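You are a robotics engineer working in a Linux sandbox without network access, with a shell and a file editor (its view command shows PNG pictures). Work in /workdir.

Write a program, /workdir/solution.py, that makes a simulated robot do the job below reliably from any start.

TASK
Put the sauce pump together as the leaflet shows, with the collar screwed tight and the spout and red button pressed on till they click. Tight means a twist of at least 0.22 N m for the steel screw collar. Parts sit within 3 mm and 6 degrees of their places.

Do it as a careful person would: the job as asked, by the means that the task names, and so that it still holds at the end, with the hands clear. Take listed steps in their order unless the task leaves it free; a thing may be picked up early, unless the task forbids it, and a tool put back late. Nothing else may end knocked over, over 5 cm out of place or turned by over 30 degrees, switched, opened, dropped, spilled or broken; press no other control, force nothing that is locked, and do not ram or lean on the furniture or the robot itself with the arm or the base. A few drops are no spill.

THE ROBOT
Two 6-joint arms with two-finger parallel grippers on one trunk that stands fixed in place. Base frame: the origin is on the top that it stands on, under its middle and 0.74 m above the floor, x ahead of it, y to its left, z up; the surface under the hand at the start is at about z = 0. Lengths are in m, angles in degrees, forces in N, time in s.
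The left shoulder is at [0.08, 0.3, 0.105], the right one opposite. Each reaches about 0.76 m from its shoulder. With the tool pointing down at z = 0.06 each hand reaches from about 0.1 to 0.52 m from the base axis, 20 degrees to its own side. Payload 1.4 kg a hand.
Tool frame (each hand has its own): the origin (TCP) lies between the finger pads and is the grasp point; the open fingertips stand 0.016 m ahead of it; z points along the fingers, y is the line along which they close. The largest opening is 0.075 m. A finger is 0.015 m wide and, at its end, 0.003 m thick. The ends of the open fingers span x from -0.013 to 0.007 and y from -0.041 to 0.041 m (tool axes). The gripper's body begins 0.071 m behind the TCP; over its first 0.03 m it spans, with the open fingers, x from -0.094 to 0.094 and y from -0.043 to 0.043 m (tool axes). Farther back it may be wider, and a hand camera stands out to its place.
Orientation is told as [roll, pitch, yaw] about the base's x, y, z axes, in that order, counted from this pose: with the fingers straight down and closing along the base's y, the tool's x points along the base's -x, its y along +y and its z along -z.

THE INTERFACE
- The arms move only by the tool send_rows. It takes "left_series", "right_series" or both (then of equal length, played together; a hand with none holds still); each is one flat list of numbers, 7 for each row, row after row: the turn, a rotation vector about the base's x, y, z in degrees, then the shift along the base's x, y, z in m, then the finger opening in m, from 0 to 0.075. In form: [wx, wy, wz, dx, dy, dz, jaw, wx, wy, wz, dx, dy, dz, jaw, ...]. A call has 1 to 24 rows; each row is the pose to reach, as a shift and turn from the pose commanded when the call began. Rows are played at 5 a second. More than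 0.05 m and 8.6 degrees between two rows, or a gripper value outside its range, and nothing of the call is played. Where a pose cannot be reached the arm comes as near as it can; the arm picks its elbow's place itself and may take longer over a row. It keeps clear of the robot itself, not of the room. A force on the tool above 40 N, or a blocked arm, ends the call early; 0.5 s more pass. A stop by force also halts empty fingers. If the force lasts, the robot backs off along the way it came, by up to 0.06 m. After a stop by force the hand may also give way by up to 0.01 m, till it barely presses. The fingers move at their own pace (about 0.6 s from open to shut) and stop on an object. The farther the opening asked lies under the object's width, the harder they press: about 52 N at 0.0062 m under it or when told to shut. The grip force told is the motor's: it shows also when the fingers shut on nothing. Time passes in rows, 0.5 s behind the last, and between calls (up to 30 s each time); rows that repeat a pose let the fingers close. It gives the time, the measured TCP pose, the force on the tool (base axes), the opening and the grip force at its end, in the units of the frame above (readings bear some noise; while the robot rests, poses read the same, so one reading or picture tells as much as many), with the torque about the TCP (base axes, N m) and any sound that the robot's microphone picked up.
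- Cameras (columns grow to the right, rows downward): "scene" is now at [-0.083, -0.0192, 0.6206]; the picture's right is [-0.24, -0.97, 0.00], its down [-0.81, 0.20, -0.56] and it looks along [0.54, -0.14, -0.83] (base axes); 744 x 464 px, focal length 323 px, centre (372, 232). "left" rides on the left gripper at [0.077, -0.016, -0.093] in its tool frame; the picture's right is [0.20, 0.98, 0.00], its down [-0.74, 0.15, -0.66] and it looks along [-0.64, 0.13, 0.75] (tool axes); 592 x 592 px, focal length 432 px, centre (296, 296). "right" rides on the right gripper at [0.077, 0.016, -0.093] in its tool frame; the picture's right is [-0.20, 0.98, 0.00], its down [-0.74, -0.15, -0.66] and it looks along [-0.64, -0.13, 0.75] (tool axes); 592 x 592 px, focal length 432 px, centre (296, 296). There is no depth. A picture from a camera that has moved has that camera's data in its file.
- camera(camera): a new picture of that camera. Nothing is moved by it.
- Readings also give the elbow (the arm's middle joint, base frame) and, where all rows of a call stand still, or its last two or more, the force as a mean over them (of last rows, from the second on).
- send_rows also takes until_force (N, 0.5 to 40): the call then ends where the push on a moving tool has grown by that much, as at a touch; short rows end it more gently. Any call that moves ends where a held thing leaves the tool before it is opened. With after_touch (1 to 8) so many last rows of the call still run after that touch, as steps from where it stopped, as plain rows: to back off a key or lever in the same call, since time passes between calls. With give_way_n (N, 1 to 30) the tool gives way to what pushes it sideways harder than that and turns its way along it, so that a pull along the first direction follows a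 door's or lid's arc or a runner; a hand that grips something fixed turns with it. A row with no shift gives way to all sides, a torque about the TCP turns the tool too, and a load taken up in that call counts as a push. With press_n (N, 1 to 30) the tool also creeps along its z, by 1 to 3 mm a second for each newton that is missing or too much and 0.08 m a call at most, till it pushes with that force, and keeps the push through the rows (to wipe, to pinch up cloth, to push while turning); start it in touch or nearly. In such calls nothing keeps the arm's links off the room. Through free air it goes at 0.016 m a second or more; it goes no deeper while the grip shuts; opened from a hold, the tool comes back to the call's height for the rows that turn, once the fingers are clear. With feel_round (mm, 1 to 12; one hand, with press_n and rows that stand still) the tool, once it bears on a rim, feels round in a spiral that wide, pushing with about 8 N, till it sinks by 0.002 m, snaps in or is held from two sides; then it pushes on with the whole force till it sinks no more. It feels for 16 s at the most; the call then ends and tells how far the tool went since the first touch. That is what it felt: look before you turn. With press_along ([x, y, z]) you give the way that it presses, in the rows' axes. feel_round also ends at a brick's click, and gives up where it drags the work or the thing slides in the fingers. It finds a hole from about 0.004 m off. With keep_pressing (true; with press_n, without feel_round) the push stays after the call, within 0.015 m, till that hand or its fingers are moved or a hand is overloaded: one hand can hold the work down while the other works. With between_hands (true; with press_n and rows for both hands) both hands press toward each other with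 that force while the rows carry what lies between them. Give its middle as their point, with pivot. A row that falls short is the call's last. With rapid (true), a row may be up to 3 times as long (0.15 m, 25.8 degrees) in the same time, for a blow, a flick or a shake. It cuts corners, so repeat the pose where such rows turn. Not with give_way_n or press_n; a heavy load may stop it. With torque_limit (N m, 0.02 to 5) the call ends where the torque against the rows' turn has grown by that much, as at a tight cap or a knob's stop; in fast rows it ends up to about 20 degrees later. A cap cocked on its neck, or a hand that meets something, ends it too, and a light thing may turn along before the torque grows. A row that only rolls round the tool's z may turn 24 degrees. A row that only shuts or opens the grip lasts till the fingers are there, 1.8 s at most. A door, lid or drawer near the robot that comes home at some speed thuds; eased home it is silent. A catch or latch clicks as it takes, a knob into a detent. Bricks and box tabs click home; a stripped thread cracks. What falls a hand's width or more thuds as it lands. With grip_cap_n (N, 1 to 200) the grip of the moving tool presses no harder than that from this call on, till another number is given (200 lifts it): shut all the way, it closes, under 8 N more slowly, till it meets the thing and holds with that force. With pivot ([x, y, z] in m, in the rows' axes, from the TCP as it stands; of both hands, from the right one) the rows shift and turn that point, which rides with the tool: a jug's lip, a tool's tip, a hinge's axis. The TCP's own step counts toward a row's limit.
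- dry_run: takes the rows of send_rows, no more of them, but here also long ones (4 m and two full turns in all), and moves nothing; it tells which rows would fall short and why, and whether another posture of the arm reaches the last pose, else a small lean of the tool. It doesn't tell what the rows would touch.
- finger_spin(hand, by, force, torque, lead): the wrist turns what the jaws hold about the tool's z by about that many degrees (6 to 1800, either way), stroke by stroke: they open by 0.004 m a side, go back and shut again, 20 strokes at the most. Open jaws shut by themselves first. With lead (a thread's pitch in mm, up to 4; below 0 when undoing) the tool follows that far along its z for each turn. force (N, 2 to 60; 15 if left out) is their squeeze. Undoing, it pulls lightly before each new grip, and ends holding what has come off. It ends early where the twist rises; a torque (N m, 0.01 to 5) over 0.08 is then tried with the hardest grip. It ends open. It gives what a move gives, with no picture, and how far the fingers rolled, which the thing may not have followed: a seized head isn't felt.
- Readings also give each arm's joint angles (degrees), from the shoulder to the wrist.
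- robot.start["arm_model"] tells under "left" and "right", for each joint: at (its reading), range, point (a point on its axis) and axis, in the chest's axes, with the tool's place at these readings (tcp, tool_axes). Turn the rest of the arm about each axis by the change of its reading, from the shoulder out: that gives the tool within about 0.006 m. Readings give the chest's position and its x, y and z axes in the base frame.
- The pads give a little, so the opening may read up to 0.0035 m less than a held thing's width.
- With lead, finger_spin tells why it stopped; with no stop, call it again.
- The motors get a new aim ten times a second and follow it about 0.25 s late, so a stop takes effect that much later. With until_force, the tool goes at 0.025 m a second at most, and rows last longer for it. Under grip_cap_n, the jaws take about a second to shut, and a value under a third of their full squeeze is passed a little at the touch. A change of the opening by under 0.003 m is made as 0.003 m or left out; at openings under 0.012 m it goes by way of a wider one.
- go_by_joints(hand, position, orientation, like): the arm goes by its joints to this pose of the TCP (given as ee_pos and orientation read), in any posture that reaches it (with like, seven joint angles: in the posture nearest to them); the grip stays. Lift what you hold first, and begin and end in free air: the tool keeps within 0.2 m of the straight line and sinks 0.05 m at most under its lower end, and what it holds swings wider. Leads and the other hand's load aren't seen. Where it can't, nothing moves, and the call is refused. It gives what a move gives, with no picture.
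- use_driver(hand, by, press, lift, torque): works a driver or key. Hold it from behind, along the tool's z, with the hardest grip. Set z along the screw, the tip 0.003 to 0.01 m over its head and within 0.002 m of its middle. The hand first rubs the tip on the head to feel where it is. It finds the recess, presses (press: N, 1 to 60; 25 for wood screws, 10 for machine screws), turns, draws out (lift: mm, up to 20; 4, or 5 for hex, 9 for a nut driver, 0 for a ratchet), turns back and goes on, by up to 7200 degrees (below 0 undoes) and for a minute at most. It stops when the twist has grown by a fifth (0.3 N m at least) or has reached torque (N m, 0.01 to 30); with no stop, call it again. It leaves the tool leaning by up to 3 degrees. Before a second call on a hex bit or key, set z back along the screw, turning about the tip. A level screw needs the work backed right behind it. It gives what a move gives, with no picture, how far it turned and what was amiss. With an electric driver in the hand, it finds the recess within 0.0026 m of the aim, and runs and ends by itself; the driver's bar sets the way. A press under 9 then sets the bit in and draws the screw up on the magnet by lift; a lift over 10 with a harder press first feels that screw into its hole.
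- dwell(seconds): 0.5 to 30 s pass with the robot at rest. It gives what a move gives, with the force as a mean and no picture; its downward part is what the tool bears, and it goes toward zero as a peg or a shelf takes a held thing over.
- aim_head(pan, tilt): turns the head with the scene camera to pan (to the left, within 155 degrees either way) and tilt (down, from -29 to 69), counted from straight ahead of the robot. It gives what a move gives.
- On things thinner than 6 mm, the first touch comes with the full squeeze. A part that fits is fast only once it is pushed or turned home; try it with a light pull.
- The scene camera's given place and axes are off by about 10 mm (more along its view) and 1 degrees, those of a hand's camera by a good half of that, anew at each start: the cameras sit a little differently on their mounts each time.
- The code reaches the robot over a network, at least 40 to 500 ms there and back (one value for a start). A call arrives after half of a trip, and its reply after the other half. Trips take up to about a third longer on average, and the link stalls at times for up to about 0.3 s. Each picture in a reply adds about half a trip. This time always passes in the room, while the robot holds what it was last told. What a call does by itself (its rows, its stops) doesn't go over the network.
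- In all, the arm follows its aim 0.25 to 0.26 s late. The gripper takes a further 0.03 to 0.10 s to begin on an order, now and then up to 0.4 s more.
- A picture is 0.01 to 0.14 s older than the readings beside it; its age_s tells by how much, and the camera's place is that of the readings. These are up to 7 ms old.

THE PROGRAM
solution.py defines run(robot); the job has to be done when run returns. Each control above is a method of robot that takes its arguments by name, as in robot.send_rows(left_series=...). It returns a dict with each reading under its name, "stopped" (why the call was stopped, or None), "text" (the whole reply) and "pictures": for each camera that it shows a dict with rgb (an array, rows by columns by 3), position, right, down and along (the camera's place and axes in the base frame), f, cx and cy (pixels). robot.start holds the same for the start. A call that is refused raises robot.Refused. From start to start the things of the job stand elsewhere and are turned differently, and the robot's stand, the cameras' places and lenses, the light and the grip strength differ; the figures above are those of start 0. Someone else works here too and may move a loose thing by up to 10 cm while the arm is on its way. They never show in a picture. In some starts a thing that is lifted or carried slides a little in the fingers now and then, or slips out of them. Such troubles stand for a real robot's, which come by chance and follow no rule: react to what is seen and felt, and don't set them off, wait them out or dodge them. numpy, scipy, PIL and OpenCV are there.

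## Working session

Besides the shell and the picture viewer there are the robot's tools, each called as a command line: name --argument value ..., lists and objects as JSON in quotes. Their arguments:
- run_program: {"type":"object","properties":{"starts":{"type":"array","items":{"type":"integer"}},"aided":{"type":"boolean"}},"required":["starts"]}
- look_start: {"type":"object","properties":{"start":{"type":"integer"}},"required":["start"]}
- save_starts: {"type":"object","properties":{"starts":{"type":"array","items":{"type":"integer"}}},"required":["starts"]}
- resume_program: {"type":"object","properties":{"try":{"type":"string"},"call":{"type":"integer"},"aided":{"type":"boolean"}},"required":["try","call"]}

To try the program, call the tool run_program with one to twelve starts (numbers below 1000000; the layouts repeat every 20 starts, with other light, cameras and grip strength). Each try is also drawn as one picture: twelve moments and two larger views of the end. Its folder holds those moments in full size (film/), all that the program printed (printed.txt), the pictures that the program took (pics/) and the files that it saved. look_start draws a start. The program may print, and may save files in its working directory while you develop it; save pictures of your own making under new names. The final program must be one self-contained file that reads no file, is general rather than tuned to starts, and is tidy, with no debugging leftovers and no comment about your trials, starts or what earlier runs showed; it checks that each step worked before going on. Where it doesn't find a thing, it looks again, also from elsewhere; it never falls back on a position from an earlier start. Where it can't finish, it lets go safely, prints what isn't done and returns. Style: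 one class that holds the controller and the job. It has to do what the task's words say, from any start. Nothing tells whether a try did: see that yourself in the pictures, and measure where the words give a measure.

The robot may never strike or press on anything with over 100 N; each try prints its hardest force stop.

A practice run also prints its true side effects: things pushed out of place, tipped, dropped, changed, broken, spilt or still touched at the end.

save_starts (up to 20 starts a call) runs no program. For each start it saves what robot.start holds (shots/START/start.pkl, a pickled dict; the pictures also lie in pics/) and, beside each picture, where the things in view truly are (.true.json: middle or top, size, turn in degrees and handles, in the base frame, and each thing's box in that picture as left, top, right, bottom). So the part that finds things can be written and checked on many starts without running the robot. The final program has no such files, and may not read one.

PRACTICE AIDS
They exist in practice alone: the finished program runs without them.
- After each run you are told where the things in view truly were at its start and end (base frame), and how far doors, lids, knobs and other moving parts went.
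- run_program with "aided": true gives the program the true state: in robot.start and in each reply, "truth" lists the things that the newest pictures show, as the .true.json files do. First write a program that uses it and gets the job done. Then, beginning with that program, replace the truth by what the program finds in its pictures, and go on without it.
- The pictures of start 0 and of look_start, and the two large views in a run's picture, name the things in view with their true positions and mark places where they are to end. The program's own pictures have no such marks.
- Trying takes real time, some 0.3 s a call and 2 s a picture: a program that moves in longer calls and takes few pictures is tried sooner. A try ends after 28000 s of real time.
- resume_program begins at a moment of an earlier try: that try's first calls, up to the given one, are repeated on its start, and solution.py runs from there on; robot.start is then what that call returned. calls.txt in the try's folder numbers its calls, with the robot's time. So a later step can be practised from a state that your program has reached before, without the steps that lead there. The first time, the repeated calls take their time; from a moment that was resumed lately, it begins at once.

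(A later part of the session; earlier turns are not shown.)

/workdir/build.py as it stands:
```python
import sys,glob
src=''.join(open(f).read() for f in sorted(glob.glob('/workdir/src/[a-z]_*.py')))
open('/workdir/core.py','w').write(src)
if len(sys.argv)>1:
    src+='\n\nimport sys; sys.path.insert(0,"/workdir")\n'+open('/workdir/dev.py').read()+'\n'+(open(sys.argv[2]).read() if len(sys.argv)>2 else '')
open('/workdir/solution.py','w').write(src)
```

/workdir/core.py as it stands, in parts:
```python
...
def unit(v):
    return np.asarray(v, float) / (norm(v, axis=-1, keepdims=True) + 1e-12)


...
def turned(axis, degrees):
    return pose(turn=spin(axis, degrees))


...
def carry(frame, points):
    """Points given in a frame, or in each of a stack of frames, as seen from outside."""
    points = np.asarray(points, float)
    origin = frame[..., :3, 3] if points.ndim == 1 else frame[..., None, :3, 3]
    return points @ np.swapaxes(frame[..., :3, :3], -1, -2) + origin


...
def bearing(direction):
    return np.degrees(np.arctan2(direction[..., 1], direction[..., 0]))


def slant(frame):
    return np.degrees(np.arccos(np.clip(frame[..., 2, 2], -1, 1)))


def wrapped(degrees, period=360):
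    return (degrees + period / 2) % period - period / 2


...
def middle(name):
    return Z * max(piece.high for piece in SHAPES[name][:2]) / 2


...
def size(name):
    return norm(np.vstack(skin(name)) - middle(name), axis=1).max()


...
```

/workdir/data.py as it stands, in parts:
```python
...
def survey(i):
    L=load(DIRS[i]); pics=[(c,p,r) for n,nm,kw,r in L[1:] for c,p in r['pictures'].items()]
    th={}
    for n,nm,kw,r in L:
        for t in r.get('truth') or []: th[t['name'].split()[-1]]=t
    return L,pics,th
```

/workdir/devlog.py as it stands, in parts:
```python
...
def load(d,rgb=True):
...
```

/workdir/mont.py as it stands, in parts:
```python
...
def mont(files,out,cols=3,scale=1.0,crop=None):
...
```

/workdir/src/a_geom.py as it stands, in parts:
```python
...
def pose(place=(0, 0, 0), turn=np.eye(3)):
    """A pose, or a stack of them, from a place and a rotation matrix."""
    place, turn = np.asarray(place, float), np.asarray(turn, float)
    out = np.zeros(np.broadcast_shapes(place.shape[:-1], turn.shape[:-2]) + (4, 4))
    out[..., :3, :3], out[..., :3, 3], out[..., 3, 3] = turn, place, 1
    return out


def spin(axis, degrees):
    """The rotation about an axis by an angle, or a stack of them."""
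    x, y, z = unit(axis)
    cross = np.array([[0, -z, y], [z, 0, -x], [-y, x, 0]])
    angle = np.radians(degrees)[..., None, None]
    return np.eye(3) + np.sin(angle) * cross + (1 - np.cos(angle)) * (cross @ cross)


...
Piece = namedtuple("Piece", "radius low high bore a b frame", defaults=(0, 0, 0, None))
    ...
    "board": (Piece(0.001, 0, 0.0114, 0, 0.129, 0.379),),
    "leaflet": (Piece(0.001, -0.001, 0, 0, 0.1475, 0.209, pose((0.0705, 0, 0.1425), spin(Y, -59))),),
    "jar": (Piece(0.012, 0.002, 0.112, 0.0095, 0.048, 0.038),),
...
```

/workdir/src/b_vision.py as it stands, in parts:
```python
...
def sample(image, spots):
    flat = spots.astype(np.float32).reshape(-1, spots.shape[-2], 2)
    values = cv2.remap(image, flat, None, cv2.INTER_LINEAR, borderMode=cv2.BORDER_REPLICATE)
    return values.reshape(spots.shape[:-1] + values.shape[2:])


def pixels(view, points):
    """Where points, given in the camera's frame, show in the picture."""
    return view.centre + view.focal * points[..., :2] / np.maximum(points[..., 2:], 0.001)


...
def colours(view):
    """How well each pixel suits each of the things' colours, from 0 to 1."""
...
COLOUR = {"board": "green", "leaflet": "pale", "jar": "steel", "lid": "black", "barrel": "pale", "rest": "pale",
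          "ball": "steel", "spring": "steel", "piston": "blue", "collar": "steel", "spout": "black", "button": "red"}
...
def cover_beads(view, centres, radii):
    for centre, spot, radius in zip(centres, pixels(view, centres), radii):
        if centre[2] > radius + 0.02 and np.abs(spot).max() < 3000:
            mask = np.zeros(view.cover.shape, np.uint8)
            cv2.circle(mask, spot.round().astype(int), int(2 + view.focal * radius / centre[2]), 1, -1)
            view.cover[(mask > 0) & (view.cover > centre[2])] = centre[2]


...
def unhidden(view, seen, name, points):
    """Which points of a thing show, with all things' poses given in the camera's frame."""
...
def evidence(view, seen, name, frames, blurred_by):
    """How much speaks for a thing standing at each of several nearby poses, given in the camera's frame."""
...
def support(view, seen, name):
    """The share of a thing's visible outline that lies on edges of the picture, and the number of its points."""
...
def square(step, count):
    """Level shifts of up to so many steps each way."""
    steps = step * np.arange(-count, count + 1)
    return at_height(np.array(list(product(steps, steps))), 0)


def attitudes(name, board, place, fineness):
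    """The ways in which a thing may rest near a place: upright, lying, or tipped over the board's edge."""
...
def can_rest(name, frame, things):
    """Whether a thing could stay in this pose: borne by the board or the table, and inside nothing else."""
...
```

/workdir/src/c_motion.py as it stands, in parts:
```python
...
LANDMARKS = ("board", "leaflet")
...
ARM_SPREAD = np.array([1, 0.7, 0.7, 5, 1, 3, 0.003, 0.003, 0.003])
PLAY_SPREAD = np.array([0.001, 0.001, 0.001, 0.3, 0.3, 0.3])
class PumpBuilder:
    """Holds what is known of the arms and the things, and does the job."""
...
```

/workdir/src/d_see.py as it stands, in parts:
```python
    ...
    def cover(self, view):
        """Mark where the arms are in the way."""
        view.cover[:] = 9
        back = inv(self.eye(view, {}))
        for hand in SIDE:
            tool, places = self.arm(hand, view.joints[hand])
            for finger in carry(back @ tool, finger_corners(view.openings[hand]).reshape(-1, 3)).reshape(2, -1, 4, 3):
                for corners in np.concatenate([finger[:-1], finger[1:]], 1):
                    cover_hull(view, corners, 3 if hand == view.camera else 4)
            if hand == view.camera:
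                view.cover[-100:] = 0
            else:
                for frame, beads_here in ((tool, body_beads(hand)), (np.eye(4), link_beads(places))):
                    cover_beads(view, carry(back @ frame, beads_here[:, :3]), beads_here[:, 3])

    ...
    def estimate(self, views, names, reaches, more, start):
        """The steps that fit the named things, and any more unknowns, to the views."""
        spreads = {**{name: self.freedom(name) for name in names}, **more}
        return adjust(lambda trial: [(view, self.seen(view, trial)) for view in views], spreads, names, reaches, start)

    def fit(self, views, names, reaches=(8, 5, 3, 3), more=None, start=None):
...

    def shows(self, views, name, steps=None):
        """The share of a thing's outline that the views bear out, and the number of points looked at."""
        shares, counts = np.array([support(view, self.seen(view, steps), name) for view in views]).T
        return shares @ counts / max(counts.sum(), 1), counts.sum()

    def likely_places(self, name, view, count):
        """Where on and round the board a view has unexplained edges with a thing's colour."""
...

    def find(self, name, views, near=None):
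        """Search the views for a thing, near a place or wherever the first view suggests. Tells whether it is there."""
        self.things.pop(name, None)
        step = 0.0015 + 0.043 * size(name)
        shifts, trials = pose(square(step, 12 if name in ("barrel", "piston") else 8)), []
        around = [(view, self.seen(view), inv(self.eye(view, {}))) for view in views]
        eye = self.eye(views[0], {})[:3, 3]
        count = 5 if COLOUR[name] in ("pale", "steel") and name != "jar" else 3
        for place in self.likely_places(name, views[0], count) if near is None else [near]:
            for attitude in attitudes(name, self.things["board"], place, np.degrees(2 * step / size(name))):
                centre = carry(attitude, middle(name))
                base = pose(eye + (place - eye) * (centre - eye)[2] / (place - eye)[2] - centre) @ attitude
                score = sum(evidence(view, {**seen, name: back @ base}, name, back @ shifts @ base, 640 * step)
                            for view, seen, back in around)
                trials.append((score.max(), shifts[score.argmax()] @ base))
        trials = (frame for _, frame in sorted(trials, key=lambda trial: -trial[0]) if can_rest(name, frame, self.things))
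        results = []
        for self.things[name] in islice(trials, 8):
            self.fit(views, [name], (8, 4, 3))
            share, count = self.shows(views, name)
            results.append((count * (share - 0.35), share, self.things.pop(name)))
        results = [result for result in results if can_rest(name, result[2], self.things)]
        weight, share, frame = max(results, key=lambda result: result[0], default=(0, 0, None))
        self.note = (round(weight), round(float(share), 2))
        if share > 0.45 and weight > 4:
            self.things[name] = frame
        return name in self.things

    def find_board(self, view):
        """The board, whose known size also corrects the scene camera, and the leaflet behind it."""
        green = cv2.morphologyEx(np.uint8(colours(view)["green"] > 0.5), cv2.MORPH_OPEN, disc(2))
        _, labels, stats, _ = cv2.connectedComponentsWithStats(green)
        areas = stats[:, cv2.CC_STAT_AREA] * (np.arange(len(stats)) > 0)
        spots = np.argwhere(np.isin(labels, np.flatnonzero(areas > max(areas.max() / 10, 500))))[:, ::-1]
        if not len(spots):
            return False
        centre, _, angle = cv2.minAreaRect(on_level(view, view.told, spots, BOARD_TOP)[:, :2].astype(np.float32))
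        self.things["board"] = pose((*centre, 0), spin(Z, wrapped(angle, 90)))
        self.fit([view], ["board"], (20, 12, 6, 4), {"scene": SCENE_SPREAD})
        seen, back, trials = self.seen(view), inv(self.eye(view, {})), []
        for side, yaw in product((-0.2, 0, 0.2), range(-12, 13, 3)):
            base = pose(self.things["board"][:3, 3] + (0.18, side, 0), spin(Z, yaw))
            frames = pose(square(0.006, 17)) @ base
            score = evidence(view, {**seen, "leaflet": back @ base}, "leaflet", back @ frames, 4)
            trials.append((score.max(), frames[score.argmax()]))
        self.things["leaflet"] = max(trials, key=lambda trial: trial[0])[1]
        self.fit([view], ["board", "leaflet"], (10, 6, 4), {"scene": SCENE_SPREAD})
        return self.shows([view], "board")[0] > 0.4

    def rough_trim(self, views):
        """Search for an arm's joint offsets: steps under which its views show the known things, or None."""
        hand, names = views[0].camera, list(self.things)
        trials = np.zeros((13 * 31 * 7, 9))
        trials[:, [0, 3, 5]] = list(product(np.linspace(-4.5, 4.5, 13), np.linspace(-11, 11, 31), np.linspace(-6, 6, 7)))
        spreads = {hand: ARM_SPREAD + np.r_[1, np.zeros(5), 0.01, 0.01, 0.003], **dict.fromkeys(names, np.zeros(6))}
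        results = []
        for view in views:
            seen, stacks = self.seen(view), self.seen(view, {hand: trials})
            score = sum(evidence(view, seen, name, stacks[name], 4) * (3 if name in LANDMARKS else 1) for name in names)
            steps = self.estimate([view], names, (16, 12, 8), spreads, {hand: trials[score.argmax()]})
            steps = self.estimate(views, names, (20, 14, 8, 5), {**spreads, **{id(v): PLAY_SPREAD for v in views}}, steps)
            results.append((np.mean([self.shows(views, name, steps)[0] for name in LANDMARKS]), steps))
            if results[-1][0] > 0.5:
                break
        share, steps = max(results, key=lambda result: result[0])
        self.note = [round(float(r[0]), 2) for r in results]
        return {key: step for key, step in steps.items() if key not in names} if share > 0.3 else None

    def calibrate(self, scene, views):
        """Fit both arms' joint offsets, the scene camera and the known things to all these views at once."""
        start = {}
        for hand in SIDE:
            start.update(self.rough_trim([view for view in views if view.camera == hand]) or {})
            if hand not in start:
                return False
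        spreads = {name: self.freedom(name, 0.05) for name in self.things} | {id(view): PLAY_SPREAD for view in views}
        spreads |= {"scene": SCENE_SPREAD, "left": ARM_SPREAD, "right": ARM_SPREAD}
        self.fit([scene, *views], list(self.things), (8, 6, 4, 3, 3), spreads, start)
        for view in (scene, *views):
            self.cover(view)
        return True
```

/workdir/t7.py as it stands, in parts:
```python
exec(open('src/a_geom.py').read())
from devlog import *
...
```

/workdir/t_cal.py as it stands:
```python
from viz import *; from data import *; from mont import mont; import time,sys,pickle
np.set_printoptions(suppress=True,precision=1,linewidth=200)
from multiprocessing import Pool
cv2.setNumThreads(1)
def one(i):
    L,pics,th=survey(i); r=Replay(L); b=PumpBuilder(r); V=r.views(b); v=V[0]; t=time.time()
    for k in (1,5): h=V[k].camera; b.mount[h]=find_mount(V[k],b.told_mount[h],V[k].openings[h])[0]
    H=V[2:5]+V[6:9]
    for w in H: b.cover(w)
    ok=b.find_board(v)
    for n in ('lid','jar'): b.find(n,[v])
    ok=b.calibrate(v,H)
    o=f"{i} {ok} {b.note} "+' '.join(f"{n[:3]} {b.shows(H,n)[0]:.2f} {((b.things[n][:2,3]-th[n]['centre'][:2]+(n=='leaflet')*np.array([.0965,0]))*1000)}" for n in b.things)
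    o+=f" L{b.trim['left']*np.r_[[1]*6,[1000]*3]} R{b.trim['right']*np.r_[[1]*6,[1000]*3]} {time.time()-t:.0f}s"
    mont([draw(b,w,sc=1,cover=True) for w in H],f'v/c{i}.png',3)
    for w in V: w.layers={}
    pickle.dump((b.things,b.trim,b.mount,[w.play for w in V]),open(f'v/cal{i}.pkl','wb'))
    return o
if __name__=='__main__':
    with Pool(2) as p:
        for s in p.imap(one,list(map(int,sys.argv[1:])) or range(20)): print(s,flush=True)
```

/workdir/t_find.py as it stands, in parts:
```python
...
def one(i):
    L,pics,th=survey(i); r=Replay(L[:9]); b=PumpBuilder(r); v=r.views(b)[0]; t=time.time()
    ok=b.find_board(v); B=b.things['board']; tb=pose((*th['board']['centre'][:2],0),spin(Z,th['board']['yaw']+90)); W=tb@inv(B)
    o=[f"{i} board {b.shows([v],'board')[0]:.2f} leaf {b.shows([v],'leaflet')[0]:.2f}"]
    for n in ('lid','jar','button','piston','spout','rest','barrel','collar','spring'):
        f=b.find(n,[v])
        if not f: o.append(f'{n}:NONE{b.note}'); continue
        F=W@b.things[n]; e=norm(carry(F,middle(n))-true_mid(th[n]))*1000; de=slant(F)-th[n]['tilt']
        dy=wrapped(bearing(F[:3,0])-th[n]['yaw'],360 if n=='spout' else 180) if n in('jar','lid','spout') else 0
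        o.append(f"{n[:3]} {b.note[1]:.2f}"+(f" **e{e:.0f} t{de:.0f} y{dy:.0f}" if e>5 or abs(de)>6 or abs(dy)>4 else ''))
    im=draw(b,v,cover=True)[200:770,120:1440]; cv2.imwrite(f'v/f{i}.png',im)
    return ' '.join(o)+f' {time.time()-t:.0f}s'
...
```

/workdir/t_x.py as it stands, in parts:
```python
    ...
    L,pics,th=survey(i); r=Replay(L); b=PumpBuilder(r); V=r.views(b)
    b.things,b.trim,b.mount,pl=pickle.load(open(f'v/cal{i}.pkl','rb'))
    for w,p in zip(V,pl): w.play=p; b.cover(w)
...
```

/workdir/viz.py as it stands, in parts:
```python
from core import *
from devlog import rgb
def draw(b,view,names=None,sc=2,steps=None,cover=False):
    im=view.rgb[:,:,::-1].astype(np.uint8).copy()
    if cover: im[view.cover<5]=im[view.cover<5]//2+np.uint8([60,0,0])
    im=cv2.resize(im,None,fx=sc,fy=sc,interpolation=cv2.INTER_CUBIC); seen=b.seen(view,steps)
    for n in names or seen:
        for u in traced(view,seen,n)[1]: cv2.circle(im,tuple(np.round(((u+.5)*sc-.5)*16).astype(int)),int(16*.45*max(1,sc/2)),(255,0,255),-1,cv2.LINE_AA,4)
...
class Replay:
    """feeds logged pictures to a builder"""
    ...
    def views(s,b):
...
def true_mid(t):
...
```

```bash
cd /workdir && python3 - <<'E'
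s=open('src/a_geom.py').read()
s=s.replace('Piece(0.001, -0.001, 0, 0, 0.1475, 0.209, pose((0.0705, 0, 0.1425), spin(Y, -59)))','Piece(0.001, -0.001, 0, 0, 0.149, 0.209, pose((0.0748, 0, 0.137), spin(Y, -60)))')
open('src/a_geom.py','w').write(s)
s=open('src/d_see.py').read()
a=s.index('    def rough_trim'); b=s.index('    def calibrate')
s=s[:a]+'''    def rough_trim(self, views):
        """Search for an arm's joint offsets: steps under which its views show the known things, or None."""
        hand, names, draw = views[0].camera, list(self.things), np.random.default_rng(0)
        spread = ARM_SPREAD + np.r_[1, np.zeros(5), 0.01, 0.01, 0]
        spreads = {hand: spread} | dict.fromkeys(names, np.zeros(6)) | {id(view): PLAY_SPREAD for view in views}
        for _ in range(4):
            best = np.zeros((1, 9))
            for width, blurred_by in ((1, 14), (0.5, 11), (0.3, 8), (0.15, 5), (0.08, 3)):
                trials, score = draw.choice(best, 1500) + width * spread * draw.normal(size=(1500, 9)), 0
                for view in views:
                    seen, stacks = self.seen(view, {hand: best[0]}), self.seen(view, {hand: trials})
                    score += sum(evidence(view, seen, name, stacks[name], blurred_by) * (1 + 2 * (name in LANDMARKS))
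                                 for name in names)
                best = trials[np.argsort(-score)[:15]]
            steps = self.estimate(views, names, (16, 12, 8, 5, 4), spreads, {hand: best[0]})
            self.note += [round(min(self.shows([view], names, steps)[0] for view in views), 2)]
            if min(self.shows([view], names, steps)[0] for view in views) > 0.4:
                return {key: step for key, step in steps.items() if key not in names}
        return None

'''+s[b:]
s=s.replace('''    def shows(self, views, name, steps=None):
        """The share of a thing's outline that the views bear out, and the number of points looked at."""
        shares, counts = np.array([support(view, self.seen(view, steps), name) for view in views]).T
''','''    def shows(self, views, names, steps=None):
        """The share of these things' outlines that the views bear out, and the number of points looked at."""
        shares, counts = np.array([support(view, self.seen(view, steps), name) for view in views for name in names]).T
''').replace('self.shows(views, name)','self.shows(views, [name])').replace('self.shows([view], "board")','self.shows([view], ["board"])')
s=s.replace('''        start = {}
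''','''        start = {}; self.note = []
''')
open('src/d_see.py','w').write(s)
E
sed -i "s/b.shows(H,n)/b.shows(H,[n])/; s/{b.note}/{np.array(b.note)*100}/" t_cal.py; sed -i "s/shows(\[v\],'board')/shows([v],['board'])/; s/shows(\[v\],'leaflet')/shows([v],['leaflet'])/" t_find.py
python3 build.py; export OMP_NUM_THREADS=1 OPENBLAS_NUM_THREADS=1; python3 t_cal.py | cut -c1-150
```

```text
0 True [79. 75.] boa 0.85 [1.8 1.2] lea 0.99 [1.6 3.2] lid 0.83 [2.6 1.1] jar 0.81 [1.5 0.5] L[-0.4  0.  -0.1 -3.3  0.6  2.   0.9 -0.2 -0.1] R[ 1.3  0
1 True [77. 81.] boa 0.81 [-0.4  0.5] lea 0.96 [-0.7 -2.7] lid 0.84 [-0.   1.2] jar 0.79 [9.6 0.4] L[-0.6  0.1 -0.1  0.3  0.5 -1.6 -0.8  0.4  1.4] R[ 
2 True [66. 63.] boa 0.85 [ 2.7 -2. ] lea 0.93 [2.4 4.1] lid 0.66 [ 4.5 -1.8] jar 0.72 [ 3.5 -1.6] L[-0.6  0.6 -0.1  1.  -0.  -2.3  0.4 -0.6 -0.2] R[ 
3 True [66. 83.] boa 0.79 [ 1.7 -3. ] lea 0.98 [ 1.4 -5.9] lid 0.84 [ 2.7 -3. ] jar 0.75 [10.3 -1.1] L[-0.1  0.1 -0.  -3.9  0.1  0.8  1.3 -0.6  1.6] R
4 True [72. 65.] boa 0.83 [3.  0.4] lea 0.98 [ 3.  -1.3] lid 0.72 [3.1 0.8] jar 0.80 [3. 0.] L[-0.  -0.  -0.1  0.2 -0.6 -2.2  1.   0.4  1.4] R[ 0.7 -0
5 True [78. 69.] boa 0.90 [0.4 1.7] lea 0.97 [0.6 1.1] lid 0.85 [1.5 1.7] jar 0.75 [0.7 2.3] L[-0.6  0.1 -0.1 -0.1 -0.  -0.  -0.   0.6  0.1] R[ 0.9 -0
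6 True [66. 70.] boa 0.84 [1.1 1.4] lea 0.93 [0.8 0.7] lid 0.86 [1.4 0.6] jar 0.79 [ 1.7 -1.7] L[-0.5  0.1  0.   2.2 -0.3 -3.3 -0.2  0.4 -0.2] R[ 0.3 
7 True [71. 77.] boa 0.78 [-1.  -1.1] lea 0.96 [-0.5  4.4] lid 0.84 [ 0.4 -0.9] jar 0.87 [-0.6 -0.3] L[-0.7 -0.1 -0.1 -0.9  2.4  1.1 -0.3  1.5 -0.5] R
8 True [71. 71.] boa 0.85 [ 1.  -0.3] lea 0.99 [ 1.6 -5.2] lid 0.85 [1.3 0.6] jar 0.83 [ 9.8 -0.2] L[-0.2  0.1 -0.  -0.9 -0.2 -5.1  0.7 -0.8  0.5] R[ 
9 True [65. 68.] boa 0.80 [2.3 1.7] lea 0.95 [1.7 4.6] lid 0.80 [2.5 1.9] jar 0.83 [2.2 0.5] L[-0.3  0.  -0.1  0.8 -0.5 -1.5  1.2  0.8  0.5] R[ 0.5  0
10 True [80. 77.] boa 0.85 [1.9 0.8] lea 0.95 [1.5 1.7] lid 0.83 [1.6 1.9] jar 0.78 [2.2 1.4] L[-0.8  0.1 -0.   0.5  1.   0.5 -0.3  0.2 -0. ] R[ 0.3  
11 True [67. 74.] boa 0.82 [ 0.7 -2.9] lea 0.98 [ 1.2 -5.1] lid 0.85 [ 1.2 -2.2] jar 0.83 [ 0.5 -1.8] L[-0.8 -0.1 -0.  -0.1  2.4  2.5 -0.8 -0.8 -0.1] 
12 True [69. 75.] boa 0.83 [ 0.3 -1. ] lea 0.97 [ 0. -1.] lid 0.79 [ 1.6 -1.3] jar 0.90 [ 0.2 -2. ] L[-0.8  0.2 -0.1  2.5  1.5  2.1  0.4  0.8  1.3] R[
13 True [63. 66.] boa 0.89 [ 1.6 -1.1] lea 0.91 [ 0.7 -1.3] lid 0.84 [2.5 0.9] jar 0.86 [0.4 0.5] L[-0.3 -0.3 -0.1  2.1  0.2  2.  -0.2  0.1  0.8] R[ 0
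14 True [79. 76.] boa 0.79 [ 0.5 -2.5] lea 0.99 [ 1.  -5.1] lid 0.85 [ 1.3 -2.6] jar 0.84 [ 0.4 -2.1] L[-0.5 -0.2 -0.2 -4.9  0.9 -1.8  0.6  1.7  1.5] 
15 True [76. 79.] boa 0.87 [1.3 0.2] lea 0.95 [ 0.6 -0.6] lid 0.87 [ 1.3 -0.5] jar 0.80 [ 1.5 -0.5] L[-0.5  0.2  0.1 -2.7  0.8 -2.5 -0.9 -0.2 -0.7] R[
16 True [73. 66.] boa 0.82 [ 1.5 -1. ] lea 0.98 [ 1.1 -9.5] lid 0.83 [ 1.1 -0. ] jar 0.78 [ 1.5 -1. ] L[-0.4  0.3  0.   4.2  0.4 -1.2 -1.1 -1.5 -1. ] 
17 True [80. 85.] boa 0.89 [ 0.7 -1.7] lea 0.98 [ 0.7 -5.2] lid 0.85 [ 1.3 -0.7] jar 0.81 [ 0.9 -0.5] L[-0.8 -0.  -0.1 -0.2  2.7 -1.7  0.1  0.5 -0.1] 
18 True [67. 62.] boa 0.88 [ 1.3 -0.7] lea 0.98 [1.  1.2] lid 0.75 [1.  0.3] jar 0.73 [ 1.4 -0.8] L[ 0.1  0.5  0.1  7.8 -0.7 -1.8 -0.7 -1.   0.1] R[ 0
19 True [75. 83.] boa 0.84 [ 2.1 -1.6] lea 0.98 [ 1.6 -1.3] lid 0.81 [ 2.9 -1.2] jar 0.81 [ 2.  -2.5] L[-0.4  0.1 -0.  -0.3  1.4 -5.2 -0.5  0.1 -0.1] 
```

```bash
cd /workdir && python3 - <<'E'
s=open('src/d_see.py').read()
a=s.index('    def find(self'); b=s.index('    def find_board')
s=s[:a]+'''    def guesses(self, name, view, near):
        """Poses in which a thing may rest, near a place or wherever a view suggests, the likeliest first."""
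        step = 0.0015 + 0.043 * size(name)
        shifts, best = pose(square(step, 12 if name in ("barrel", "piston") else 8)), {}
        seen, eye = self.seen(view), self.eye(view, {})
        count = 5 if COLOUR[name] in ("pale", "steel") else 3
        for index, place in enumerate(self.likely_places(name, view, count) if near is None else [near]):
            for attitude in attitudes(name, self.things["board"], place, np.degrees(2 * step / size(name))):
                centre, ray = carry(attitude, middle(name)), place - eye[:3, 3]
                base = pose(place + ray * (centre - place)[2] / ray[2] - centre) @ attitude
                score = evidence(view, {**seen, name: inv(eye) @ base}, name, inv(eye) @ shifts @ base, 640 * step)
                kind = index, round(centre[2], 3), bearing(attitude[:3, 2]) // 120 * (slant(attitude) > 80)
                if score.max() > best.get(kind, (-np.inf,))[0]:
                    best[kind] = score.max(), shifts[score.argmax()] @ base
        ranked = sorted(best.values(), key=lambda guess: -guess[0])
        return (frame for _, frame in ranked if can_rest(name, frame, self.things))

    def find(self, name, views, near=None):
        """Search the first view for a thing and check the guesses in all views. Tells whether it was found."""
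        self.things.pop(name, None)
        results = []
        for self.things[name] in islice(self.guesses(name, views[0], near), 8):
            self.fit(views, [name], (12, 8, 4, 3))
            share, count = self.shows(views, [name])
            frame = self.things.pop(name)
            if can_rest(name, frame, self.things):
                results.append((count * (share - 0.35) * (1.1 if slant(frame) < 1 else 1), share, frame))
        weight, share, frame = max(results, key=lambda result: result[0], default=(0, 0, None))
        self.note = (round(weight), round(float(share), 2))
        if share > 0.45 and weight > 4:
            self.things[name] = frame
        return name in self.things

    def read_label(self, views):
        """Turn the jar's pose round if its label is on the other side. Tells how clear that is."""
        patch = np.array(list(product(np.linspace(-0.03, 0.03, 9), [-0.0505], np.linspace(0.05, 0.07, 5))))
        vote = 0
        for view, side in product(views, (1, -1)):
            seen, points = self.seen(view), patch * (1, side, 1)
            facing = max(-side * unit(inv(seen["jar"])[:3, 3] - points[22])[1] - 0.1, 0)
            red = sample(colours(view)["red"], pixels(view, carry(seen["jar"], points))[None])[0]
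            vote += side * facing * ((red - 0.2) * unhidden(view, seen, "jar", points)).mean()
        if vote < 0:
            self.things["jar"] = self.things["jar"] @ turned(Z, 180)
        return abs(vote)

'''+s[b:]
s=s.replace('''cover_beads(view, carry(back @ frame, beads_here[:, :3]), beads_here[:, 3])''','''cover_beads(view, carry(back @ frame, beads_here[:, :3]), np.minimum(beads_here[:, 3] + 0.004, 0.042))''')
open('src/d_see.py','w').write(s)
E
python3 build.py; cat > t_find.py <<'E'
from viz import *; from data import *; from mont import mont; import time,sys,pickle
np.set_printoptions(suppress=True,precision=1,linewidth=150)
from multiprocessing import Pool
cv2.setNumThreads(1)
def setup(i):
    L,pics,th=survey(i); r=Replay(L); b=PumpBuilder(r); V=r.views(b)
    b.things,b.trim,b.mount,pl=pickle.load(open(f'v/cal{i}.pkl','rb'))
    for w,p in zip(V,pl): w.play=p; b.cover(w)
    return b,V[:1]+V[2:5]+V[6:9],th
def one(i):
    b,V,th=setup(i); t=time.time()
    B=b.things['board']; tb=pose((*th['board']['centre'][:2],0),spin(Z,th['board']['yaw']+90)); W=tb@inv(B)
    o=[f"{i}"]
    for n in ('lid','jar','button','piston','spout','barrel','collar','rest','spring'):
        f=b.find(n,V)
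        if not f: o.append(f'{n}:NONE{b.note}'); continue
        if n=='jar': o.append(f'({b.read_label(V):.2f})')
        F=W@b.things[n]; e=norm(carry(F,middle(n))-true_mid(th[n]))*1000; de=slant(F)-th[n]['tilt']
        dy=wrapped(bearing(F[:3,0])-th[n]['yaw'],180 if n=='lid' else 360) if n in('jar','lid','spout') else 0
        o.append(f"{n[:3]} {b.note[1]:.2f}"+(f" **e{e:.0f} t{de:.0f} y{dy:.0f}" if e>4 or abs(de)>4 or abs(dy)>3 else ''))
    cv2.imwrite(f'v/f{i}.png',draw(b,V[0],cover=True)[200:770,120:1440]); mont([draw(b,w,sc=1) for w in V[1:]],f'v/c{i}.png',3)
    pickle.dump(b.things,open(f'v/things{i}.pkl','wb'))
    return ' '.join(o)+f' {time.time()-t:.0f}s'
if __name__=='__main__':
    with Pool(2) as p:
        for s in p.imap(one,list(map(int,sys.argv[1:])) or range(20)): print(s,flush=True)
E
export OMP_NUM_THREADS=1 OPENBLAS_NUM_THREADS=1; python3 t_find.py
```

```text
0 lid 0.83 (0.74) jar 0.80 but 0.83 pis 0.70 spo 0.70 bar 0.78 col 0.80 res 0.91 spr 0.69 **e7 t-0 y0 10s
1 lid 0.85 (0.03) jar 0.75 but 0.72 pis 0.81 spo 0.69 bar 0.81 collar:NONE(-2, 0.33) res 0.74 spr 0.71 10s
2 lid 0.66 (0.20) jar 0.71 but 0.76 pis 0.80 spo 0.68 bar 0.77 col 0.71 res 0.87 spr 0.61 8s
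3 lid 0.85 (0.05) jar 0.77 but 0.81 pis 0.74 spo 0.68 bar 0.86 col 0.65 res 0.86 spr 0.66 9s
4 lid 0.73 (0.27) jar 0.78 but 0.86 pis 0.85 spo 0.70 bar 0.56 **e9 t-0 y0 collar:NONE(-65, 0.22) res 0.89 spr 0.51 9s
5 lid 0.86 (0.46) jar 0.74 but 0.64 pis 0.69 spo 0.71 bar 0.82 collar:NONE(-1, 0.35) res 0.92 spr 0.71 9s
6 lid 0.86 (0.62) jar 0.75 but 0.78 pis 0.90 spo 0.59 bar 0.79 collar:NONE(-22, 0.13) res 0.87 spr 0.46 10s
7 lid 0.84 (0.51) jar 0.83 but 0.76 **e4 t-30 y0 pis 0.82 spout:NONE(1, 0.38) bar 0.87 collar:NONE(-1, 0.34) res 0.93 spr 0.77 10s
8 lid 0.85 (0.07) jar 0.79 but 0.83 pis 0.70 spo 0.59 **e4 t0 y2 bar 0.87 collar:NONE(-13, 0.27) res 0.90 spr 0.46 9s
9 lid 0.81 (0.65) jar 0.79 but 0.84 pis 0.84 spo 0.80 bar 0.86 collar:NONE(-54, 0.19) res 0.90 spr 0.52 **e4 t-0 y0 9s
10 lid 0.84 (0.83) jar 0.77 but 0.84 pis 0.83 spo 0.55 bar 0.87 col 0.78 res 0.90 spr 0.70 9s
11 lid 0.86 (0.14) jar 0.81 but 0.87 pis 0.79 spo 0.68 bar 0.88 collar:NONE(2, 0.37) res 0.88 spr 0.64 9s
12 lid 0.79 (0.55) jar 0.87 but 0.79 pis 0.86 spo 0.68 bar 0.85 col 0.73 res 0.87 spr 0.54 9s
13 lid 0.85 (0.14) jar 0.83 but 0.76 pis 0.91 spo 0.61 bar 0.76 **e4 t-0 y0 collar:NONE(3, 0.39) res 0.90 spring:NONE(10, 0.41) 9s
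14 lid 0.85 (0.59) jar 0.83 but 0.89 pis 0.84 spo 0.55 bar 0.91 collar:NONE(-5, 0.31) res 0.88 spr 0.70 9s
15 lid 0.86 (0.24) jar 0.79 but 0.89 pis 0.81 spo 0.65 bar 0.85 collar:NONE(-23, 0.27) res 0.92 spr 0.65 8s
16 lid 0.83 (0.77) jar 0.76 but 0.85 pis 0.74 spo 0.59 **e8 t-1 y-1 bar 0.85 col 0.78 res 0.92 spr 0.66 9s
17 lid 0.85 (0.17) jar 0.81 but 0.74 pis 0.83 spo 0.74 bar 0.74 col 0.68 res 0.88 spr 0.63 10s
18 lid 0.77 (0.90) jar 0.73 but 0.87 pis 0.89 spo 0.83 **e213 t18 y83 bar 0.87 col 0.76 res 0.90 spr 0.74 8s
19 lid 0.82 (0.22) jar 0.81 but 0.76 pis 0.80 spo 0.72 bar 0.79 collar:NONE(-2, 0.33) res 0.92 spr 0.61 9s
```

```bash
cd /workdir && ls && wc -l src/*.py && cat src/a_geom.py
```

```text
__pycache__
build.py
cams.pkl
cams2.pkl
core.py
data.py
dev.py
devlog.py
exp
exp0.py
fing.pkl
fing.py
kin.py
mont.py
pics
runs
sh.pkl
shots
solution.py
src
start0
t1.py
t2.py
t3.py
t4.py
t5.py
t6.py
t7.py
t_cal.py
t_find.py
t_mount.py
t_x.py
tr.py
v
vis0.py
viz.py
  309 src/a_geom.py
  379 src/b_vision.py
   90 src/c_motion.py
  202 src/d_see.py
  980 total
"""Put a sauce pump together with two arms: jar, lid, barrel, ball, spring, piston, collar, spout, button.

Things are found by fitting their known shapes to the edges in the pictures. The same fits calibrate
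the arms, and steer each part over its place while the idle hand watches from the side.
Poses are 4 x 4 matrices, lengths are in m and angles in degrees.
"""
from collections import namedtuple
from functools import lru_cache
from itertools import islice, product
from types import SimpleNamespace

import cv2
import numpy as np
from numpy.linalg import inv, norm
from scipy.optimize import least_squares
from scipy.spatial.transform import Rotation

X, Y, Z = np.eye(3)
SIDE = {"left": 1, "right": -1}
OTHER = {"left": "right", "right": "left"}


# ---------------------------------------------------------------------------------------------- poses

def unit(v):
    return np.asarray(v, float) / (norm(v, axis=-1, keepdims=True) + 1e-12)


def pose(place=(0, 0, 0), turn=np.eye(3)):
    """A pose, or a stack of them, from a place and a rotation matrix."""
    place, turn = np.asarray(place, float), np.asarray(turn, float)
    out = np.zeros(np.broadcast_shapes(place.shape[:-1], turn.shape[:-2]) + (4, 4))
    out[..., :3, :3], out[..., :3, 3], out[..., 3, 3] = turn, place, 1
    return out


def spin(axis, degrees):
    """The rotation about an axis by an angle, or a stack of them."""
    x, y, z = unit(axis)
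    cross = np.array([[0, -z, y], [z, 0, -x], [-y, x, 0]])
    angle = np.radians(degrees)[..., None, None]
    return np.eye(3) + np.sin(angle) * cross + (1 - np.cos(angle)) * (cross @ cross)


def turned(axis, degrees):
    return pose(turn=spin(axis, degrees))


def turn_of(vector):
    return Rotation.from_rotvec(vector, degrees=True).as_matrix()


def vector_of(turn):
    return Rotation.from_matrix(turn[..., :3, :3]).as_rotvec(degrees=True)


def carry(frame, points):
    """Points given in a frame, or in each of a stack of frames, as seen from outside."""
    points = np.asarray(points, float)
    origin = frame[..., :3, 3] if points.ndim == 1 else frame[..., None, :3, 3]
    return points @ np.swapaxes(frame[..., :3, :3], -1, -2) + origin


def nudged(frame, step, pivot=(0, 0, 0)):
    """The frame shifted by step[:3] and turned by step[3:] about one of its points, in the outer axes."""
    centre = carry(frame, pivot)
    return pose(centre + step[..., :3], turn_of(step[..., 3:])) @ pose(-centre) @ frame


def between(first, last, share):
    """The poses at these shares of the straight way from one pose to another."""
    share = np.asarray(share, float)
    twist = vector_of(last[:3, :3] @ first[:3, :3].T)
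    return pose(first[:3, 3] + share[..., None] * (last - first)[:3, 3], spin(twist, share * norm(twist)) @ first[:3, :3])


def bearing(direction):
    return np.degrees(np.arctan2(direction[..., 1], direction[..., 0]))


def slant(frame):
    return np.degrees(np.arccos(np.clip(frame[..., 2, 2], -1, 1)))


def wrapped(degrees, period=360):
    return (degrees + period / 2) % period - period / 2


def tool_turn(azimuth, lean):
    """The tool's axes when its fingers point down, leaning towards an azimuth with the camera behind."""
    return spin(Z, azimuth) @ spin(Y, -np.asarray(lean, float)) @ np.diag([-1., 1, -1])


# ----------------------------------------------------------------------------------------------- arms

UPPER_ARM, FOREARM, FOREARM_RISE, WRIST = 0.264, 0.245, 0.060, 0.074
SHOULDER = np.array([0.02, 0, 0.105])
TOOL = pose((0.1663, 0, -0.0441), spin(Y, 90))
JOINT_LOW = np.array([-140, -86, -86, -86, -80, -115.])
JOINT_HIGH = np.array([140, 116, 83, 86, 80, 115.])


def arm_foot(hand):
    return np.array([0.06, 0.3 * SIDE[hand], 0])


def forward(joints):
    """The tool's pose, and the places of shoulder, elbow and the two wrist joints, from the arm's foot."""
    q = np.asarray(joints, float)
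    shoulder = turned(Z, q[..., 0]) @ pose(SHOULDER, spin(Y, q[..., 1]))
    elbow = shoulder @ pose(UPPER_ARM * Z, spin(Y, q[..., 2]))
    wrist = elbow @ pose((FOREARM, 0, FOREARM_RISE), spin(Y, q[..., 3]))
    hand = wrist @ pose(WRIST * X, spin(Z, q[..., 4]) @ spin(X, q[..., 5]))
    return hand @ TOOL, np.stack([link[..., :3, 3] for link in (shoulder, elbow, wrist, hand)], -2)


def inverse(tool):
    """The joint angles for a tool pose given from the arm's foot; NaN where it is too far."""
    hand = tool @ inv(TOOL)
    swing = bearing(hand[..., :3, 3])
    hand = turned(Z, -swing) @ hand
    pitch = np.arctan2(-hand[..., 2, 0], hand[..., 0, 0])
    yaw = np.arcsin(np.clip(hand[..., 1, 0], -1, 1))
    roll = np.arctan2(-hand[..., 1, 2], hand[..., 1, 1])
    out = hand[..., 0, 3] - WRIST * np.cos(pitch) - SHOULDER[0]
    up = hand[..., 2, 3] + WRIST * np.sin(pitch) - SHOULDER[2]
    length = np.hypot(FOREARM, FOREARM_RISE)
    cosine = (out ** 2 + up ** 2 - UPPER_ARM ** 2 - length ** 2) / (2 * UPPER_ARM * length)
    bend = np.arccos(np.where(np.abs(cosine) < 1, cosine, np.nan))
    shoulder = np.arctan2(out, up) - np.arctan2(length * np.sin(bend), UPPER_ARM + length * np.cos(bend))
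    elbow = bend - np.arctan2(FOREARM, FOREARM_RISE)
    angles = np.degrees([shoulder, elbow, pitch - shoulder - elbow, yaw, roll])
    return np.stack([swing, *wrapped(angles)], -1)


def joint_room(joints):
    """Degrees left to the nearest end of a joint's range; negative where the pose is out of reach."""
    return np.nan_to_num(np.minimum(joints - JOINT_LOW, JOINT_HIGH - joints).min(-1), nan=-99)


def joint_way(stops, step):
    """Joint angles along straight legs between the stops, so close that the tool goes a step at the most."""
    way = [np.array(stops[:1])]
    for first, last in zip(stops, stops[1:]):
        tools = forward(np.linspace(first, last, 11))[0]
        shift = norm(np.diff(tools[:, :3, 3], axis=0), axis=1).max()
        turn = norm(vector_of(tools[1:] @ inv(tools[:-1])), axis=1).max()
        way.append(np.linspace(first, last, 2 + int(10 * max(shift, turn / 200) / step))[1:])
    return np.vstack(way)


OPEN = 0.075
# Cross-sections of a finger from its tip back: z, highest x, lowest x, inner y, outer y.
FINGER = np.array([[16, 6.3, -4.2, 0.3, 3.1], [8, 7.2, -10.6, 0, 3.9], [-3, 6.9, -20.4, 0.3, 6], [-15, 7.6, -31, 1, 8.1],
                   [-30, 7.4, -44.1, 1.8, 14.7], [-45, 7.5, -56, 2.4, 20.9], [-60, 7.6, -68, 3, 26.6],
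                   [-71, 7.6, -80, 3, 28]]) / 1000


def finger_corners(opening):
    """The corners of both fingers' cross-sections in the tool frame: finger, section, corner, xyz."""
    return np.array([[[(row[i], side * (opening / 2 + row[j]), row[0]) for i in (1, 2) for j in (3, 4)]
                      for row in FINGER] for side in (1, -1)])


def beads(first, last, count, radius):
    return np.c_[np.linspace(first, last, count), np.full(count, radius)]


def body_beads(hand):
    """Spheres (x, y, z, radius) that wrap the gripper's body and its camera, in the tool frame."""
    camera = (0.084, -0.017 * SIDE[hand], -0.101)
    plate = [beads((-0.081, y, -0.086), (0, y, -0.086), 5, 0.016) for y in (-0.031, 0, 0.031)]
    return np.vstack([*plate, beads(camera, camera, 1, 0.017), beads((-0.01, 0, -0.125), camera, 8, 0.008),
                      beads((-0.044, 0, -0.115), (-0.044, 0, -0.166), 3, 0.037)])


def finger_points(opening):
    """Points on both fingers, in the tool frame."""
    corners = finger_corners(opening)
    edges = np.concatenate([corners, (corners[:, 1:] + corners[:, :-1]) / 2], 1)
    faces = [edges[:, 2:, :2] * share + edges[:, 2:, 2:] * (1 - share) for share in (1 / 3, 2 / 3)]
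    return np.vstack([points.reshape(-1, 3) for points in (edges, *faces)])


def link_beads(places):
    """Spheres that wrap an arm's links, from the places of its joints."""
    foot = places[..., :1, :] * (1, 1, 0)
    ends = np.concatenate([foot, places], -2)
    parts = [np.linspace(ends[..., k, :], ends[..., k + 1, :], count, axis=-2) for k, count in enumerate((3, 8, 8, 3))]
    centres = np.concatenate(parts, -2)
    return np.concatenate([centres, np.full(centres.shape[:-1] + (1,), 0.05)], -1)


# --------------------------------------------------------------------------------------------- things

# A piece is a rounded rectangle (half sides a and b, grown by radius) drawn out from low to high along z.
Piece = namedtuple("Piece", "radius low high bore a b frame", defaults=(0, 0, 0, None))
BOARD_TOP = 0.012
SHAPES = {
    "board": (Piece(0.001, 0, 0.0114, 0, 0.129, 0.379),),
    "leaflet": (Piece(0.001, -0.001, 0, 0, 0.149, 0.209, pose((0.0748, 0, 0.137), spin(Y, -60))),),
    "jar": (Piece(0.012, 0.002, 0.112, 0.0095, 0.048, 0.038),),
    "lid": (Piece(0.014, 0.0092, 0.0118, 0, 0.048, 0.038), Piece(0.0197, 0.012, 0.0338, 0.0155)),
    "barrel": (Piece(0.015, 0.0008, 0.099), Piece(0.019, 0.0985, 0.105, 0.0124)),
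    "rest": (Piece(0.02, 0.0005, 0.0103),),
    "ball": (Piece(0.008, 0, 0.016),),
    "spring": (Piece(0.012, 0, 0.055),),
    "piston": (Piece(0.0119, 0.0007, 0.0145), Piece(0.0058, 0.0145, 0.0795)),
    "collar": (Piece(0.0245, 0.0007, 0.0248), Piece(0.023, 0.025, 0.026, 0.0064)),
    "spout": (Piece(0.016, 0.0008, 0.0257), Piece(0.0045, 0.026, 0.0337),
              Piece(0.0045, 0.015, 0.062, frame=pose((0, 0, 0.02), spin(X, 90))),
              Piece(0.0045, 0, 0.018, frame=pose((0, -0.062, 0.02), spin(X, 135)))),
    "button": (Piece(0.02, 0.0008, 0.012), Piece(0.017, 0.0149, 0.015)),
}


def middle(name):
    return Z * max(piece.high for piece in SHAPES[name][:2]) / 2


def within(piece, points):
    return points if piece.frame is None else (points - piece.frame[:3, 3]) @ piece.frame[:3, :3]


def without(piece, points):
    return points if piece.frame is None else carry(piece.frame, points)


@lru_cache(maxsize=4096)
def rim(radius, a, b, step):
    """Points about a step apart round a rounded rectangle, and the outward normals there."""
    count = max(3, int(np.pi / 2 * radius / step))
    points, normals = [], []
    for k, (sx, sy) in enumerate(((1, 1), (-1, 1), (-1, -1), (1, -1))):
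        angle = (k + (np.arange(count) + 0.5) / count) * np.pi / 2
        normals.append(np.c_[np.cos(angle), np.sin(angle)])
        points.append(normals[-1] * radius + (sx * a, sy * b))
        half, out = (a, b)[k % 2], np.array(((0, 1), (-1, 0), (0, -1), (1, 0))[k], float)
        along = np.linspace(-half, half, 2 * int(2 * half / step) + 1)[1::2]
        normals.append(np.tile(out, (len(along), 1)))
        points.append(out * ((b, a)[k % 2] + radius) + along[:, None] * np.abs(out[::-1]))
    return np.vstack(points), np.vstack(normals)


def at_height(points, height):
    return np.column_stack([points, np.full(len(points), height)])


@lru_cache(maxsize=64)
def skin(name):
    """Points on a thing's surface, one array for each piece."""
    out = []
    for piece in SHAPES[name]:
        ring = rim(piece.radius, piece.a, piece.b, 0.006 + piece.b / 8)[0]
        heights = np.linspace(piece.low, piece.high, 2 + int((piece.high - piece.low) / 0.012))
        out.append(without(piece, np.vstack([at_height(ring, height) for height in heights])))
    return out


@lru_cache(maxsize=64)
def core(name):
    """Points well inside a thing."""
    out = []
    for piece in SHAPES[name]:
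        ring = rim(piece.radius, piece.a, piece.b, 0.012 + piece.b / 3)[0] * 0.7
        heights = np.linspace(piece.low, piece.high, 3 + int((piece.high - piece.low) / 0.015))[1:-1]
        out += [without(piece, at_height(ring, height)) for height in heights]
    return np.vstack(out)


@lru_cache(maxsize=64)
def size(name):
    return norm(np.vstack(skin(name)) - middle(name), axis=1).max()


def distance(name, points, hollow=False):
    """The signed distance from points, given in a thing's frame, to the thing."""
    out = np.inf
    for piece in SHAPES[name]:
        local = within(piece, points)
        x, y = np.abs(local[..., 0]) - piece.a, np.abs(local[..., 1]) - piece.b
        core = np.hypot(np.maximum(x, 0), np.maximum(y, 0)) + np.minimum(np.maximum(x, y), 0)
        side = np.maximum(core - piece.radius, piece.bore - core) if hollow else core - piece.radius
        end = np.maximum(piece.low - local[..., 2], local[..., 2] - piece.high)
        out = np.minimum(out, np.hypot(np.maximum(side, 0), np.maximum(end, 0)) + np.minimum(np.maximum(side, end), 0))
    return out


def floor_under(board, points, inset=0):
    """The height of the board or the table under points."""
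    piece, local = SHAPES["board"][0], carry(inv(board), points)
    return BOARD_TOP * (np.abs(local[..., :2]) < np.array([piece.a, piece.b]) + piece.radius - inset).all(-1)


def board_edge(board, point):
    """How far a point lies inside the board's nearest edge, and that edge's outward direction."""
    piece, local = SHAPES["board"][0], carry(inv(board), point)
    depth = np.array([piece.a, piece.b]) - np.abs(local[:2])
    k = depth.argmin()
    return depth[k], board[:3, k] * np.sign(local[k])


def lowest(name, frame):
    return carry(frame, np.vstack(skin(name)))[..., 2].min(-1) - SHAPES[name][0].low


def laid(name, frame, floor):
    """The pose lowered or raised till the thing's lowest point is at the floor's height."""
    return pose(Z * (floor - lowest(name, frame))[..., None]) @ frame
```

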